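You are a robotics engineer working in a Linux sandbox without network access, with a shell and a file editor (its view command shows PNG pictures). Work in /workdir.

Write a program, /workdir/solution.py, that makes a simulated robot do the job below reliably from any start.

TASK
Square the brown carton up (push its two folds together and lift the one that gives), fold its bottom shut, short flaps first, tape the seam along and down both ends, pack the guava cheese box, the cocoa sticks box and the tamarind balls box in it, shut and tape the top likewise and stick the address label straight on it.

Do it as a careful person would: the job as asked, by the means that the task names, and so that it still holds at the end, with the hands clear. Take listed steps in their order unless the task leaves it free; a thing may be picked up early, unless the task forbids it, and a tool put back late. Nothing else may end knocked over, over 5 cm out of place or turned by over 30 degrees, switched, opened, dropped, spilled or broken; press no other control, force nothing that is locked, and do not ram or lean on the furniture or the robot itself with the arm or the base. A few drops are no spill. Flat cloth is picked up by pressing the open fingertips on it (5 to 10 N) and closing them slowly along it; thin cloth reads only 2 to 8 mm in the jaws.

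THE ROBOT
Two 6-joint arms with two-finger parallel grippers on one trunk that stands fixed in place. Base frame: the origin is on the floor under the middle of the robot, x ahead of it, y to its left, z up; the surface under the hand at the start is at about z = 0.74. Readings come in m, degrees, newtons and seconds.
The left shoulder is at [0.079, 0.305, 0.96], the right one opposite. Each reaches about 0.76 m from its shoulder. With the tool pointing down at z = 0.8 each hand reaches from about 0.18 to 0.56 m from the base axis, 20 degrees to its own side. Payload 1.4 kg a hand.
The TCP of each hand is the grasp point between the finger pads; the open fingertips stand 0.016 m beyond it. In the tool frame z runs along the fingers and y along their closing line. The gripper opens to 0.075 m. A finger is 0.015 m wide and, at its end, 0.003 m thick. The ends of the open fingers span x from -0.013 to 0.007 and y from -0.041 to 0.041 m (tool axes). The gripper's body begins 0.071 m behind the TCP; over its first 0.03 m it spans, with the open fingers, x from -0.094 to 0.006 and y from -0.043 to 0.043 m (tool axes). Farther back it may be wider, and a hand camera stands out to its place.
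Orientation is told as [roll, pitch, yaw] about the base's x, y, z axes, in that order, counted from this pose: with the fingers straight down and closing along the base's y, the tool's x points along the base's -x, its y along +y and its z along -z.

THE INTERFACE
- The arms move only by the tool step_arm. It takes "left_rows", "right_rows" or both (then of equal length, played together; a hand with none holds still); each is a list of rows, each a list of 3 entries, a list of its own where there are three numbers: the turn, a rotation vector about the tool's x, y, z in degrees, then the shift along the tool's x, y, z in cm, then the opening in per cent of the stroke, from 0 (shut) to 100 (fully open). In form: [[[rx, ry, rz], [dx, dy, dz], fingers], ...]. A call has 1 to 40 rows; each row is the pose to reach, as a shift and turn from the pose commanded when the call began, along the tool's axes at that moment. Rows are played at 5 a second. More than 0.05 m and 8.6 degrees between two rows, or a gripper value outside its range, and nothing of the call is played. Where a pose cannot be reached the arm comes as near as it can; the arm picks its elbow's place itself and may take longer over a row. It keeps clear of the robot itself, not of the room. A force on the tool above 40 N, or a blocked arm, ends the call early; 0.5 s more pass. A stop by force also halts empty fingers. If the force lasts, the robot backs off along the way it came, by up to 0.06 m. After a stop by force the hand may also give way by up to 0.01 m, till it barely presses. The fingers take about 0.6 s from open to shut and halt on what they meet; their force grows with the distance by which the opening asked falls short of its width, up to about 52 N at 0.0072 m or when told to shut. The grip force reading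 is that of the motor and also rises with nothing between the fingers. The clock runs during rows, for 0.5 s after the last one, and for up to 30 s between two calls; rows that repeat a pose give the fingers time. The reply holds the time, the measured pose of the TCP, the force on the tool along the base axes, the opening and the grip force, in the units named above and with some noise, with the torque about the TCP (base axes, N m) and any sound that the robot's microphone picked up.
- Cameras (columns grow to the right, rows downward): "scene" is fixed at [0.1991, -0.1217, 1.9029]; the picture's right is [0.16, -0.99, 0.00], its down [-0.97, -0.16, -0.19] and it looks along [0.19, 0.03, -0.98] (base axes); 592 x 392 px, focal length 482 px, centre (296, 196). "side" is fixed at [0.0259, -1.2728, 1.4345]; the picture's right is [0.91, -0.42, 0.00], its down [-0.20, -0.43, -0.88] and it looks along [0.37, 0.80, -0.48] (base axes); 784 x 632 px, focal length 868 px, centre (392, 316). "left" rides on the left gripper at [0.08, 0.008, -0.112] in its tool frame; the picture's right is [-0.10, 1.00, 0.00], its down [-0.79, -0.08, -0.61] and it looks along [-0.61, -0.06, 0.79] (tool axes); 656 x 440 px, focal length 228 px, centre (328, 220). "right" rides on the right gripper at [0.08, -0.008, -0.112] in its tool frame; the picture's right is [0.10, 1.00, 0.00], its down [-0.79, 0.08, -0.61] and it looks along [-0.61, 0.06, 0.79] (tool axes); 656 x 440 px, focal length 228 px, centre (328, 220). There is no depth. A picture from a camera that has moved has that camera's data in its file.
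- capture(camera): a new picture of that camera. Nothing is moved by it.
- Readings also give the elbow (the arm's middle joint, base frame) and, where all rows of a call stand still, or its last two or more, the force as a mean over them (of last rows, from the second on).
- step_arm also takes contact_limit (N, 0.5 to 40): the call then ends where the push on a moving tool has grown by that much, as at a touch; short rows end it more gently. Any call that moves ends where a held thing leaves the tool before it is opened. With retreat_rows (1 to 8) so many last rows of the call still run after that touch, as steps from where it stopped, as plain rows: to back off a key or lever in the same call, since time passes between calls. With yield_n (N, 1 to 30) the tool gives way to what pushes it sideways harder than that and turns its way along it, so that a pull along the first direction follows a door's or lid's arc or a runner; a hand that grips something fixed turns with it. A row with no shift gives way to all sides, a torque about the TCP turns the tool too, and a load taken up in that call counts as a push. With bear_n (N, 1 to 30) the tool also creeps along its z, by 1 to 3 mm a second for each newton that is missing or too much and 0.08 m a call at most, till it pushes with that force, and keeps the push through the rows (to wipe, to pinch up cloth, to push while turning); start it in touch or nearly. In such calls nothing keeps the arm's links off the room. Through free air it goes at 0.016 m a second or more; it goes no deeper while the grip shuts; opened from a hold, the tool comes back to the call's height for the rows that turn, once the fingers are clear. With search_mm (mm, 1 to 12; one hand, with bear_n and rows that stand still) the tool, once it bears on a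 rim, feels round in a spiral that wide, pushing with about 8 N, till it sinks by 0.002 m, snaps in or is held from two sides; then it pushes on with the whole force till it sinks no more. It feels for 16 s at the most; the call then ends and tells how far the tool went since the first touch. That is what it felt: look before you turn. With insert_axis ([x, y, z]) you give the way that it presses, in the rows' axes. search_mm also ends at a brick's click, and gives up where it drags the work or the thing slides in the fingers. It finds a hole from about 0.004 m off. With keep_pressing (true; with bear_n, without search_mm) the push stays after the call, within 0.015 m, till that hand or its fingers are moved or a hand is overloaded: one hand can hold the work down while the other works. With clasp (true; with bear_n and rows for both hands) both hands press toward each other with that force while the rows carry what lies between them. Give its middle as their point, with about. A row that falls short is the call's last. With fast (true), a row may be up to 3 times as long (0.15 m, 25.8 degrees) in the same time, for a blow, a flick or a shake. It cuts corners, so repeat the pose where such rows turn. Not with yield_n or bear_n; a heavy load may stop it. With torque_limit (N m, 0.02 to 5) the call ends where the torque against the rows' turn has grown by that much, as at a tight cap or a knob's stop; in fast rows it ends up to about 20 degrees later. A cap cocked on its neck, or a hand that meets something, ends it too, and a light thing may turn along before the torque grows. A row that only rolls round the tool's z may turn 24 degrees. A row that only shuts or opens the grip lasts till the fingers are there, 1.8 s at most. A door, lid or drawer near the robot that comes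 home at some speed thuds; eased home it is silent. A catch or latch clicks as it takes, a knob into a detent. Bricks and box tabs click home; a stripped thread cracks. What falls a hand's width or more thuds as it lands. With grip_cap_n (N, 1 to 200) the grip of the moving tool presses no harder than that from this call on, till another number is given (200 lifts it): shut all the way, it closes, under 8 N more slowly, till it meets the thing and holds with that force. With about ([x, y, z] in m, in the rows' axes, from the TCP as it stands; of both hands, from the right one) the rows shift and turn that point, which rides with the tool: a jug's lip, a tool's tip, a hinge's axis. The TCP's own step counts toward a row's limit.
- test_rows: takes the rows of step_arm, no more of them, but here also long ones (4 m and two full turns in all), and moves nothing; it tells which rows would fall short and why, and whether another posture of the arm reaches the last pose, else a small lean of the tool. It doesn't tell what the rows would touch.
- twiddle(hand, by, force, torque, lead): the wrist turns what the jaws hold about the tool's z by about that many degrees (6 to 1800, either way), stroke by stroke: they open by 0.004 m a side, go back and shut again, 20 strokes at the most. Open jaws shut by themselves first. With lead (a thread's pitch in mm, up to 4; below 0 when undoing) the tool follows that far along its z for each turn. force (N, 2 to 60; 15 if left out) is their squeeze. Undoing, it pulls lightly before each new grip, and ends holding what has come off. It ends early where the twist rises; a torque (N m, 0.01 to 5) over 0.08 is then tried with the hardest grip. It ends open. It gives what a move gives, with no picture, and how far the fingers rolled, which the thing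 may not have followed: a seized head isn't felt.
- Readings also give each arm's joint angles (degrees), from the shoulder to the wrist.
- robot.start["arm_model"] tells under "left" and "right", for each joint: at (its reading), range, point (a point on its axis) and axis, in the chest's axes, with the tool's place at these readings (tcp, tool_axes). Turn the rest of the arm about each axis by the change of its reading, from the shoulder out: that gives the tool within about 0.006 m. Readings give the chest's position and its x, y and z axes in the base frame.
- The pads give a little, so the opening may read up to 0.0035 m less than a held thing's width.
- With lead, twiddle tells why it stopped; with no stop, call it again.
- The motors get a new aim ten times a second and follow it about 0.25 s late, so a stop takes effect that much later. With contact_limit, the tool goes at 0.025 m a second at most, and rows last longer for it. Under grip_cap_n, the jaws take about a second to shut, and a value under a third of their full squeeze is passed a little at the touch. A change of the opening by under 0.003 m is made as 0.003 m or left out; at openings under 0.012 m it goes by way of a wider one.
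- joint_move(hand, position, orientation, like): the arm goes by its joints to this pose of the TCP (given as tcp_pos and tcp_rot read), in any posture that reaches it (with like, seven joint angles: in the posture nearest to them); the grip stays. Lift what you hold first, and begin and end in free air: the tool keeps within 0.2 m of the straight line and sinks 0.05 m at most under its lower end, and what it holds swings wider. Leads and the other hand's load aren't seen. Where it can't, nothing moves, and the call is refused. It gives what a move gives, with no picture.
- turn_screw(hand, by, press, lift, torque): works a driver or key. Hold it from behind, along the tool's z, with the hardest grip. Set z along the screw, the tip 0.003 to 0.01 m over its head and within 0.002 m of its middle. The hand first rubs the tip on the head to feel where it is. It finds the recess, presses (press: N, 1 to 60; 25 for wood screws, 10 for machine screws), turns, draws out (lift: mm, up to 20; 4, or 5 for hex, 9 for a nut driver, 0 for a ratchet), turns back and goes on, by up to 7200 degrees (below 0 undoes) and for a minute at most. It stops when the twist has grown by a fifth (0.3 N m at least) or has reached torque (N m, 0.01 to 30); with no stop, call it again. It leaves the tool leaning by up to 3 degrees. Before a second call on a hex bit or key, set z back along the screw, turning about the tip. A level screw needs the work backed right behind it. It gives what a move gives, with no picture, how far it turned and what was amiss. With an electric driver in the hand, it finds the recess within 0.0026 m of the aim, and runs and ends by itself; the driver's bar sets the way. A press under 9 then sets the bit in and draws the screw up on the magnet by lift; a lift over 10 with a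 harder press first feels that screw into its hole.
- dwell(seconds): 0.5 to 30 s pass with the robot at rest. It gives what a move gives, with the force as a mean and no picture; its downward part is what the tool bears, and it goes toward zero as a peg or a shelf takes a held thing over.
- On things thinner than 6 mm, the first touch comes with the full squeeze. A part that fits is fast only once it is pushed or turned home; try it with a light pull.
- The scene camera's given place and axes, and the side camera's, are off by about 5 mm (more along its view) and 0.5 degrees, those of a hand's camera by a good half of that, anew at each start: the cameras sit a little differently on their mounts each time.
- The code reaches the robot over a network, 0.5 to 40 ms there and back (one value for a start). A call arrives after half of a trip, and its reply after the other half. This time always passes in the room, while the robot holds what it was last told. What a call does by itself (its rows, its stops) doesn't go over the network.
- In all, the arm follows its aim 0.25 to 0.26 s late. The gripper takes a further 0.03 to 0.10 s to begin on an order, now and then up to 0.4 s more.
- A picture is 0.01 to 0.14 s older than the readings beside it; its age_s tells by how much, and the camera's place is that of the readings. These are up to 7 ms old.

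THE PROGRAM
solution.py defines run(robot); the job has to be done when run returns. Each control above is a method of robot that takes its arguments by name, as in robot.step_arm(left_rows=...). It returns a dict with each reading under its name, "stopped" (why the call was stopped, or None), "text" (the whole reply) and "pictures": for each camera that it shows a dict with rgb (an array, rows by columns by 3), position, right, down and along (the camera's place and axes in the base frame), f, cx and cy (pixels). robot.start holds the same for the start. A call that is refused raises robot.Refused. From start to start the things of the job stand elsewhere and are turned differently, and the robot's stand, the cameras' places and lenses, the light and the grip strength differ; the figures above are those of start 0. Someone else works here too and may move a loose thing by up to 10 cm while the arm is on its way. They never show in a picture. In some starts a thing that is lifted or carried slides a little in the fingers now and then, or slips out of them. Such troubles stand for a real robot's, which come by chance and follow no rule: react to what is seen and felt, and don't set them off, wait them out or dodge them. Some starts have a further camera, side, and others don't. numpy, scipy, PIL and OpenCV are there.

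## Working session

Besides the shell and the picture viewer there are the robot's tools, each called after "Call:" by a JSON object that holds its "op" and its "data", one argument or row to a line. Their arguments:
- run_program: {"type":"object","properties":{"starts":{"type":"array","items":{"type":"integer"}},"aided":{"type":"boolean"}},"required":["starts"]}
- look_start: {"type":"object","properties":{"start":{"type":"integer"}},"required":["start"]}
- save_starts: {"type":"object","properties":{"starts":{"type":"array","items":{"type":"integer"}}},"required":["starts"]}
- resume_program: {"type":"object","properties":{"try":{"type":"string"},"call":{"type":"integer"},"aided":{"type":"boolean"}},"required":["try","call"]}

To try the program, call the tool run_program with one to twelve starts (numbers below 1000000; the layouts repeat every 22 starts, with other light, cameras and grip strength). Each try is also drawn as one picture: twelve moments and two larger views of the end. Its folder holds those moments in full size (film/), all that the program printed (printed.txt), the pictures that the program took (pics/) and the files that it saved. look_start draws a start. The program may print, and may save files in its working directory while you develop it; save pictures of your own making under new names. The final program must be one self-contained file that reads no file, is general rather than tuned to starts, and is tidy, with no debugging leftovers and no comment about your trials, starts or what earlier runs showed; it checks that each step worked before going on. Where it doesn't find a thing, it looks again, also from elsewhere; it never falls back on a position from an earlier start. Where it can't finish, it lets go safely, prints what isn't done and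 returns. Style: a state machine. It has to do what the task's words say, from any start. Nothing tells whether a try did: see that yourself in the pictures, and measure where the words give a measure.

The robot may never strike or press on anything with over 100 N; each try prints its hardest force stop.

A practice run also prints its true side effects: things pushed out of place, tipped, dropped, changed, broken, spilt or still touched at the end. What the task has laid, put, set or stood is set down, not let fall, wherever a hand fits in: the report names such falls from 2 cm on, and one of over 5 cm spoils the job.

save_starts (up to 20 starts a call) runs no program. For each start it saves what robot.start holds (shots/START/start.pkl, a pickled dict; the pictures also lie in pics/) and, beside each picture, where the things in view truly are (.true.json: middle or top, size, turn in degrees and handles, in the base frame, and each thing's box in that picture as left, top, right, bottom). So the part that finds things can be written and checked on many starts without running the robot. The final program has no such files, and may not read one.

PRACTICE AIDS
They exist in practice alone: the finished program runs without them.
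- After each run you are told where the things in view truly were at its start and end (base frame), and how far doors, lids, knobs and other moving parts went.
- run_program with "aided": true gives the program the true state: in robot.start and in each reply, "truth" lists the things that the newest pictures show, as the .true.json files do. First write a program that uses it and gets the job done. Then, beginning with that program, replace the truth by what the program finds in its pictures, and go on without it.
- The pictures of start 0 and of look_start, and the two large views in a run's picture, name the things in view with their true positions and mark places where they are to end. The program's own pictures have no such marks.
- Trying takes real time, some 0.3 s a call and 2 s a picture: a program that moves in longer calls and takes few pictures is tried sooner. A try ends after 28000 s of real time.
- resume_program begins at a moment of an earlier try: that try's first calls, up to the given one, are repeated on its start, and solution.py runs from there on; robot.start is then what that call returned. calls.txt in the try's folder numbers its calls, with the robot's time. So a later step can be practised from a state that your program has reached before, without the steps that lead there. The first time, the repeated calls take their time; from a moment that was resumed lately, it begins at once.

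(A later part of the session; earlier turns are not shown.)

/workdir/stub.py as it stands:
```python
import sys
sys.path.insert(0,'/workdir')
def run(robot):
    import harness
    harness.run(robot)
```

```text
truly, parts that move: brown carton left bottom flap turns from 90 (shut) to 0 (open) degrees: 0 at the start, 0 to 96.3 on the way, 89.7 at the end; brown carton front bottom flap turns from 90 (shut) to 0 (open) degrees: 0 at the start, 0 to 90.3 on the way, 90 at the end; brown carton left wall turns from 90 (shut) to 0 (open) degrees: 2 at the start, 2 to 135 on the way, 88.8 at the end; brown carton back bottom flap turns from 90 (shut) to 0 (open) degrees: 0 at the start, -2.2 to 90.3 on the way, 90 at the end; brown carton back wall turns from 90 (shut) to 0 (open) degrees: 178 at the start, 45 to 178 on the way, 91.2 at the end; brown carton right bottom flap turns from 90 (shut) to 0 (open) degrees: -0 at the start, -0 to 101.6 on the way, 89.7 at the end; brown carton left top flap turns from 90 (shut) to 0 (open) degrees: 0 at the start, 0 to 97.8 on the way, 90 at the end; brown carton front top flap turns from 90 (shut) to 0 (open) degrees: 0 at the start, -4.6 to 90.4 on the way, 90.3 at the end
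Done.

start 107: the program ran to its end; ended at 1283 s after 806 calls; force stops 1, the hardest at 40 N; side effects: none; picture: runs/146_start107/film.png
truly, at the start (base frame, m): guava cheese box middle [0.369, 0.125, 0.756], turned -62.0 degrees; brown carton inside top [0.31, -0.274, 0.813], turned -59.0 degrees; cocoa sticks box middle [0.477, -0.009, 0.758], turned -13.0 degrees; tamarind balls box middle [0.278, -0.027, 0.759], turned -30.0 degrees; address label middle [0.468, 0.127, 0.815], turned -89.0 degrees; brown carton left wall middle [0.33, -0.221, 0.748], turned to 2.0 degrees (shut 90.0, open 0.0); brown carton left bottom flap middle [0.259, -0.263, 0.748], turned to 0.0 degrees (shut 90.0, open 0.0); brown carton front bottom flap middle [0.274, -0.296, 0.742], turned to 0.0 degrees (shut 90.0, open 0.0); brown carton left top flap middle [0.401, -0.179, 0.748], turned to 0.0 degrees (shut 90.0, open 0.0); brown carton front top flap middle [0.422, -0.207, 0.742], turned to 0.0 degrees (shut 90.0, open 0.0); brown carton back wall middle [0.42, -0.372, 0.751], turned to 178.0 degrees (shut 90.0, open 0.0); brown carton back bottom flap middle [0.345, -0.416, 0.751], turned to 0.0 degrees (shut 90.0, open 0.0); brown carton back top flap middle [0.494, -0.327, 0.751], turned to 0.0 degrees (shut 90.0, open 0.0); brown carton right wall middle [0.438, -0.402, 0.744], turned to 2.0 degrees (shut 90.0, open 0.0); brown carton right bottom flap middle [0.367, -0.444, 0.744], turned to -0.0 degrees (shut 90.0, open 0.0); brown carton right top flap middle [0.508, -0.36, 0.744], turned to -0.0 degrees (shut 90.0, open 0.0)
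truly, at the end (base frame, m): brown carton middle [0.348, -0.106, 0.792], turned 92.0 degrees; guava cheese box middle [0.41, -0.159, 0.763], turned 0.0 degrees; brown carton inside top [0.419, -0.104, 0.748], turned 92.0 degrees; cocoa sticks box middle [0.416, -0.1, 0.761], turned 2.0 degrees; tamarind balls box middle [0.4, -0.045, 0.766], turned -177.0 degrees; address label middle [0.383, -0.099, 0.845], turned -177.0 degrees; red tape gun middle [0.472, -0.603, 0.769], turned -11.0 degrees
truly, parts that move: brown carton left wall turns from 90 (shut) to 0 (open) degrees: 2 at the start, 2 to 135 on the way, 89.9 at the end; brown carton left bottom flap turns from 90 (shut) to 0 (open) degrees: 0 at the start, 0 to 93.4 on the way, 89.7 at the end; brown carton front bottom flap turns from 90 (shut) to 0 (open) degrees: 0 at the start, 0 to 90.4 on the way, 90 at the end; brown carton left top flap turns from 90 (shut) to 0 (open) degrees: 0 at the start, 0 to 97.5 on the way, 89.9 at the end; brown carton front top flap turns from 90 (shut) to 0 (open) degrees: 0 at the start, -4.5 to 90.4 on the way, 90.3 at the end; brown carton back wall turns from 90 (shut) to 0 (open) degrees: 178 at the start, 45 to 178 on the way, 90.1 at the end; brown carton back bottom flap turns from 90 (shut) to 0 (open) degrees: 0 at the start, -1.3 to 90.3 on the way, 90 at the end; brown carton back top flap turns from 90 (shut) to 0 (open) degrees: 0 at the start, -3.6 to 90.3 on the way, 90.3 at the end
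While trying to square the carton up: stopped in row 7 (right hand): the force on the tool passed its limit at 40 N (the readings are from after the stop); the commanded pose is now the measured one.
Done.

start 108: the program ran to its end; ended at 1275 s after 833 calls; force stops 0; side effects: none; picture: runs/146_start108/film.png
truly, at the start (base frame, m): guava cheese box middle [0.452, 0.111, 0.756], turned 10.0 degrees; brown carton inside top [0.548, -0.129, 0.813], turned -173.0 degrees; cocoa sticks box middle [0.361, 0.034, 0.758], turned -91.0 degrees; tamarind balls box middle [0.449, 0.194, 0.759], turned 166.0 degrees; address label middle [0.543, 0.14, 0.815], turned -90.0 degrees; brown carton right wall middle [0.379, -0.194, 0.744], turned to 2.0 degrees (shut 90.0, open 0.0); brown carton right bottom flap middle [0.369, -0.113, 0.744], turned to -0.0 degrees (shut 90.0, open 0.0); brown carton back wall middle [0.414, -0.19, 0.751], turned to 178.0 degrees (shut 90.0, open 0.0); brown carton back bottom flap middle [0.404, -0.104, 0.751], turned to 0.0 degrees (shut 90.0, open 0.0); brown carton right top flap middle [0.39, -0.276, 0.744], turned to -0.0 degrees (shut 90.0, open 0.0); brown carton back top flap middle [0.425, -0.276, 0.751], turned to 0.0 degrees (shut 90.0, open 0.0); brown carton front bottom flap middle [0.543, -0.087, 0.742], turned to 0.0 degrees (shut 90.0, open 0.0); brown carton front top flap middle [0.564, -0.259, 0.742], turned to 0.0 degrees (shut 90.0, open 0.0); brown carton left wall middle [0.588, -0.169, 0.748], turned to 2.0 degrees (shut 90.0, open 0.0); brown carton left bottom flap middle [0.578, -0.087, 0.748], turned to 0.0 degrees (shut 90.0, open 0.0); brown carton left top flap middle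 [0.598, -0.25, 0.748], turned to 0.0 degrees (shut 90.0, open 0.0)
truly, at the end (base frame, m): brown carton middle [0.351, -0.114, 0.792], turned 90.0 degrees; guava cheese box middle [0.409, -0.058, 0.763], turned 2.0 degrees; brown carton inside top [0.423, -0.114, 0.748], turned 90.0 degrees; cocoa sticks box middle [0.418, -0.172, 0.765], turned -2.0 degrees; tamarind balls box middle [0.399, -0.112, 0.762], turned 180.0 degrees; address label middle [0.387, -0.11, 0.845], turned -179.0 degrees; red tape gun middle [0.503, -0.545, 0.769], turned 9.0 degrees
truly, parts that move: brown carton right wall turns from 90 (shut) to 0 (open) degrees: 2 at the start, 2 to 135 on the way, 89.9 at the end; brown carton right bottom flap turns from 90 (shut) to 0 (open) degrees: -0 at the start, -0 to 98 on the way, 89.7 at the end; brown carton back wall turns from 90 (shut) to 0 (open) degrees: 178 at the start, 45 to 178 on the way, 90.1 at the end; brown carton back bottom flap turns from 90 (shut) to 0 (open) degrees: 0 at the start, -4.3 to 90.3 on the way, 90 at the end; brown carton right top flap turns from 90 (shut) to 0 (open) degrees: -0 at the start, -0 to 90.7 on the way, 89.9 at the end; brown carton back top flap turns from 90 (shut) to 0 (open) degrees: 0 at the start, -3.3 to 90.4 on the way, 90.3 at the end; brown carton front bottom flap turns from 90 (shut) to 0 (open) degrees: 0 at the start, -2 to 90.3 on the way, 90 at the end; brown carton front top flap turns from 90 (shut) to 0 (open) degrees: 0 at the start, -3.9 to 90.3 on the way, 90.3 at the end
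Done.

start 109: the program ran to its end; ended at 1084 s after 658 calls; force stops 0; side effects: none; picture: runs/146_start109/film.png
truly, at the start (base frame, m): brown carton middle [0.459, -0.255, 0.742], turned -124.0 degrees; guava cheese box middle [0.38, 0.028, 0.756], turned 83.0 degrees; brown carton inside top [0.423, -0.23, 0.813], turned -124.0 degrees; cocoa sticks box middle [0.522, -0.036, 0.758], turned 163.0 degrees; tamarind balls box middle [0.335, 0.164, 0.759], turned -99.0 degrees; address label middle [0.487, 0.126, 0.815], turned -76.0 degrees; brown carton front bottom flap middle [0.388, -0.207, 0.742], turned to 0.0 degrees (shut 90.0, open 0.0); brown carton left bottom flap middle [0.411, -0.18, 0.748], turned to 0.0 degrees (shut 90.0, open 0.0); brown carton back bottom flap middle [0.309, -0.322, 0.751], turned to 0.0 degrees (shut 90.0, open 0.0); brown carton right bottom flap middle [0.292, -0.353, 0.744], turned to -0.0 degrees (shut 90.0, open 0.0); brown carton left wall middle [0.479, -0.226, 0.748], turned to 2.0 degrees (shut 90.0, open 0.0); brown carton back wall middle [0.38, -0.371, 0.751], turned to 178.0 degrees (shut 90.0, open 0.0); brown carton right wall middle [0.36, -0.4, 0.744], turned to 2.0 degrees (shut 90.0, open 0.0); brown carton left top flap middle [0.547, -0.273, 0.748], turned to 0.0 degrees (shut 90.0, open 0.0); brown carton front top flap middle [0.531, -0.304, 0.742], turned to 0.0 degrees (shut 90.0, open 0.0); brown carton back top flap middle [0.451, -0.42, 0.751], turned to 0.0 degrees (shut 90.0, open 0.0)
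truly, at the end (base frame, m): brown carton middle [0.431, -0.047, 0.861], turned -104.0 degrees; guava cheese box middle [0.397, 0.259, 0.756], turned -180.0 degrees; brown carton inside top [0.501, -0.065, 0.906], turned -104.0 degrees; cocoa sticks box middle [0.538, 0.279, 0.758], turned 180.0 degrees; tamarind balls box middle [0.335, 0.164, 0.759], turned -99.0 degrees; address label middle [0.487, 0.126, 0.815], turned -76.0 degrees; red tape gun middle [0.495, -0.586, 0.769], turned 30.0 degrees
truly, parts that move: brown carton front bottom flap turns from 90 (shut) to 0 (open) degrees: 0 at the start, 0 to 90.4 on the way, 90.3 at the end; brown carton left bottom flap turns from 90 (shut) to 0 (open) degrees: 0 at the start, 0 to 97.2 on the way, 90 at the end; brown carton back bottom flap turns from 90 (shut) to 0 (open) degrees: 0 at the start, -1.7 to 90.3 on the way, 89.8 at the end; brown carton right bottom flap turns from 90 (shut) to 0 (open) degrees: -0 at the start, -0 to 102.7 on the way, 90 at the end; brown carton left wall turns from 90 (shut) to 0 (open) degrees: 2 at the start, 2 to 135 on the way, 89.2 at the end; brown carton back wall turns from 90 (shut) to 0 (open) degrees: 178 at the start, 45 to 178 on the way, 90.8 at the end; brown carton right wall turns from 90 (shut) to 0 (open) degrees: 2 at the start, 2 to 135 on the way, 89.2 at the end; brown carton left top flap turns from 90 (shut) to 0 (open) degrees: 0 at the start, 0 to 2.3 on the way, 1.3 at the end
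While trying to lay the carton on its end: the right hand missed the flap.
While trying to lay the carton on its end: the right hand missed the flap.
While trying to lay the carton on its end: the right hand missed the flap.
While trying to lay the carton on its end: the right hand missed the flap.
While trying to lay the carton on its end: the right hand missed the flap.
Not done: lay the carton on its end; stand it on its bottom; pack the first box; pack the second box; pack the third box; fold the top shut; tape the top; put the tape gun back; lay the label on; press the label down

start 110: the program ran to its end; ended at 463 s after 341 calls; force stops 0; side effects: none; picture: runs/146_start110/film.png
truly, at the start (base frame, m): brown carton middle [0.417, -0.239, 0.742], turned -63.0 degrees; guava cheese box middle [0.467, -0.026, 0.756], turned -93.0 degrees; brown carton inside top [0.377, -0.259, 0.813], turned -63.0 degrees; cocoa sticks box middle [0.634, -0.163, 0.758], turned -8.0 degrees; tamarind balls box middle [0.324, -0.055, 0.759], turned 12.0 degrees; address label middle [0.603, 0.012, 0.815], turned -104.0 degrees; brown carton left bottom flap middle [0.327, -0.246, 0.748], turned to 0.0 degrees (shut 90.0, open 0.0); brown carton front bottom flap middle [0.34, -0.279, 0.742], turned to 0.0 degrees (shut 90.0, open 0.0); brown carton left wall middle [0.401, -0.208, 0.748], turned to 2.0 degrees (shut 90.0, open 0.0); brown carton back bottom flap middle [0.404, -0.403, 0.751], turned to 0.0 degrees (shut 90.0, open 0.0); brown carton left top flap middle [0.474, -0.17, 0.748], turned to 0.0 degrees (shut 90.0, open 0.0); brown carton front top flap middle [0.493, -0.199, 0.742], turned to 0.0 degrees (shut 90.0, open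 0.0); brown carton back wall middle [0.481, -0.363, 0.751], turned to 178.0 degrees (shut 90.0, open 0.0); brown carton right bottom flap middle [0.424, -0.432, 0.744], turned to -0.0 degrees (shut 90.0, open 0.0); brown carton right wall middle [0.497, -0.394, 0.744], turned to 2.0 degrees (shut 90.0, open 0.0); brown carton back top flap middle [0.558, -0.323, 0.751], turned to 0.0 degrees (shut 90.0, open 0.0)
truly, at the end (base frame, m): brown carton middle [0.417, -0.239, 0.742], turned -63.0 degrees; guava cheese box middle [0.455, 0.137, 0.756], turned -121.0 degrees; brown carton inside top [0.377, -0.259, 0.813], turned -63.0 degrees; cocoa sticks box middle [0.654, -0.216, 0.758], turned -11.0 degrees; tamarind balls box middle [0.332, 0.137, 0.759], turned 29.0 degrees; address label middle [0.603, 0.012, 0.815], turned -104.0 degrees; red tape gun middle [0.486, -0.579, 0.769], turned 32.0 degrees; brown carton right bottom flap middle [0.424, -0.432, 0.744], turned to -0.0 degrees (shut 90.0, open 0.0); brown carton back bottom flap middle [0.404, -0.403, 0.751], turned to 0.0 degrees (shut 90.0, open 0.0)
truly, parts that move: brown carton left bottom flap turns from 90 (shut) to 0 (open) degrees: 0 at the start, 0 to 0 on the way, 0 at the end; brown carton front bottom flap turns from 90 (shut) to 0 (open) degrees: 0 at the start, 0 to 0 on the way, 0 at the end; brown carton left wall turns from 90 (shut) to 0 (open) degrees: 2 at the start, 2 to 2 on the way, 2 at the end; brown carton back bottom flap turns from 90 (shut) to 0 (open) degrees: 0 at the start, 0 to 0 on the way, 0 at the end; brown carton left top flap turns from 90 (shut) to 0 (open) degrees: 0 at the start, 0 to 0 on the way, 0 at the end; brown carton front top flap turns from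 90 (shut) to 0 (open) degrees: 0 at the start, 0 to 0 on the way, 0 at the end; brown carton back wall turns from 90 (shut) to 0 (open) degrees: 178 at the start, 178 to 178 on the way, 178 at the end; brown carton right bottom flap turns from 90 (shut) to 0 (open) degrees: -0 at the start, -0 to -0 on the way, -0 at the end
Not done: make room; slide the flat carton into reach; square the carton up; stand it on its top; fold the bottom shut; tape the bottom; put the tape gun down; lay the carton on its end; stand it on its bottom; pack the first box; pack the second box; pack the third box; fold the top shut; tape the top; put the tape gun back; lay the label on; press the label down

start 111: the program ran to its end; ended at 1243 s after 758 calls; force stops 0; side effects: none; picture: runs/146_start111/film.png
truly, at the start (base frame, m): brown carton middle [0.296, -0.156, 0.742], turned -109.0 degrees; guava cheese box middle [0.278, 0.185, 0.756], turned 98.0 degrees; brown carton inside top [0.254, -0.142, 0.813], turned -109.0 degrees; cocoa sticks box middle [0.362, 0.065, 0.758], turned 5.0 degrees; tamarind balls box middle [0.2, 0.041, 0.759], turned -131.0 degrees; address label middle [0.421, 0.176, 0.815], turned -94.0 degrees; label feeder middle [0.459, 0.174, 0.777], turned -94.0 degrees; brown carton left wall middle [0.307, -0.123, 0.748], turned to 2.0 degrees (shut 90.0, open 0.0); brown carton left top flap middle [0.386, -0.149, 0.748], turned to 0.0 degrees (shut 90.0, open 0.0); brown carton left bottom flap middle [0.229, -0.096, 0.748], turned to 0.0 degrees (shut 90.0, open 0.0); brown carton front top flap middle [0.378, -0.183, 0.742], turned to 0.0 degrees (shut 90.0, open 0.0); brown carton front bottom flap middle [0.214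, -0.128, 0.742], turned to 0.0 degrees (shut 90.0, open 0.0); brown carton back wall middle [0.252, -0.289, 0.751], turned to 178.0 degrees (shut 90.0, open 0.0); brown carton back top flap middle [0.334, -0.316, 0.751], turned to 0.0 degrees (shut 90.0, open 0.0); brown carton back bottom flap middle [0.17, -0.261, 0.751], turned to 0.0 degrees (shut 90.0, open 0.0); brown carton right wall middle [0.241, -0.322, 0.744], turned to 2.0 degrees (shut 90.0, open 0.0)
truly, at the end (base frame, m): brown carton middle [0.365, -0.111, 0.792], turned 92.0 degrees; guava cheese box middle [0.43, -0.164, 0.763], turned 0.0 degrees; brown carton inside top [0.437, -0.108, 0.748], turned 92.0 degrees; cocoa sticks box middle [0.435, -0.105, 0.761], turned 1.0 degrees; tamarind balls box middle [0.415, -0.053, 0.766], turned 5.0 degrees; address label middle [0.4, -0.104, 0.845], turned -176.0 degrees; red tape gun middle [0.38, -0.518, 0.769], turned 26.0 degrees
truly, parts that move: brown carton left wall turns from 90 (shut) to 0 (open) degrees: 2 at the start, 2 to 135 on the way, 89.8 at the end; brown carton left top flap turns from 90 (shut) to 0 (open) degrees: 0 at the start, 0 to 91.9 on the way, 89.9 at the end; brown carton left bottom flap turns from 90 (shut) to 0 (open) degrees: 0 at the start, 0 to 93.4 on the way, 89.7 at the end; brown carton front top flap turns from 90 (shut) to 0 (open) degrees: 0 at the start, -3.5 to 90.4 on the way, 90.3 at the end; brown carton front bottom flap turns from 90 (shut) to 0 (open) degrees: 0 at the start, 0 to 90.3 on the way, 90 at the end; brown carton back wall turns from 90 (shut) to 0 (open) degrees: 178 at the start, 45 to 178 on the way, 90.2 at the end; brown carton back top flap turns from 90 (shut) to 0 (open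) degrees: 0 at the start, -2.6 to 90.3 on the way, 90.2 at the end; brown carton back bottom flap turns from 90 (shut) to 0 (open) degrees: 0 at the start, -1.4 to 90.3 on the way, 90 at the end
Done.
```

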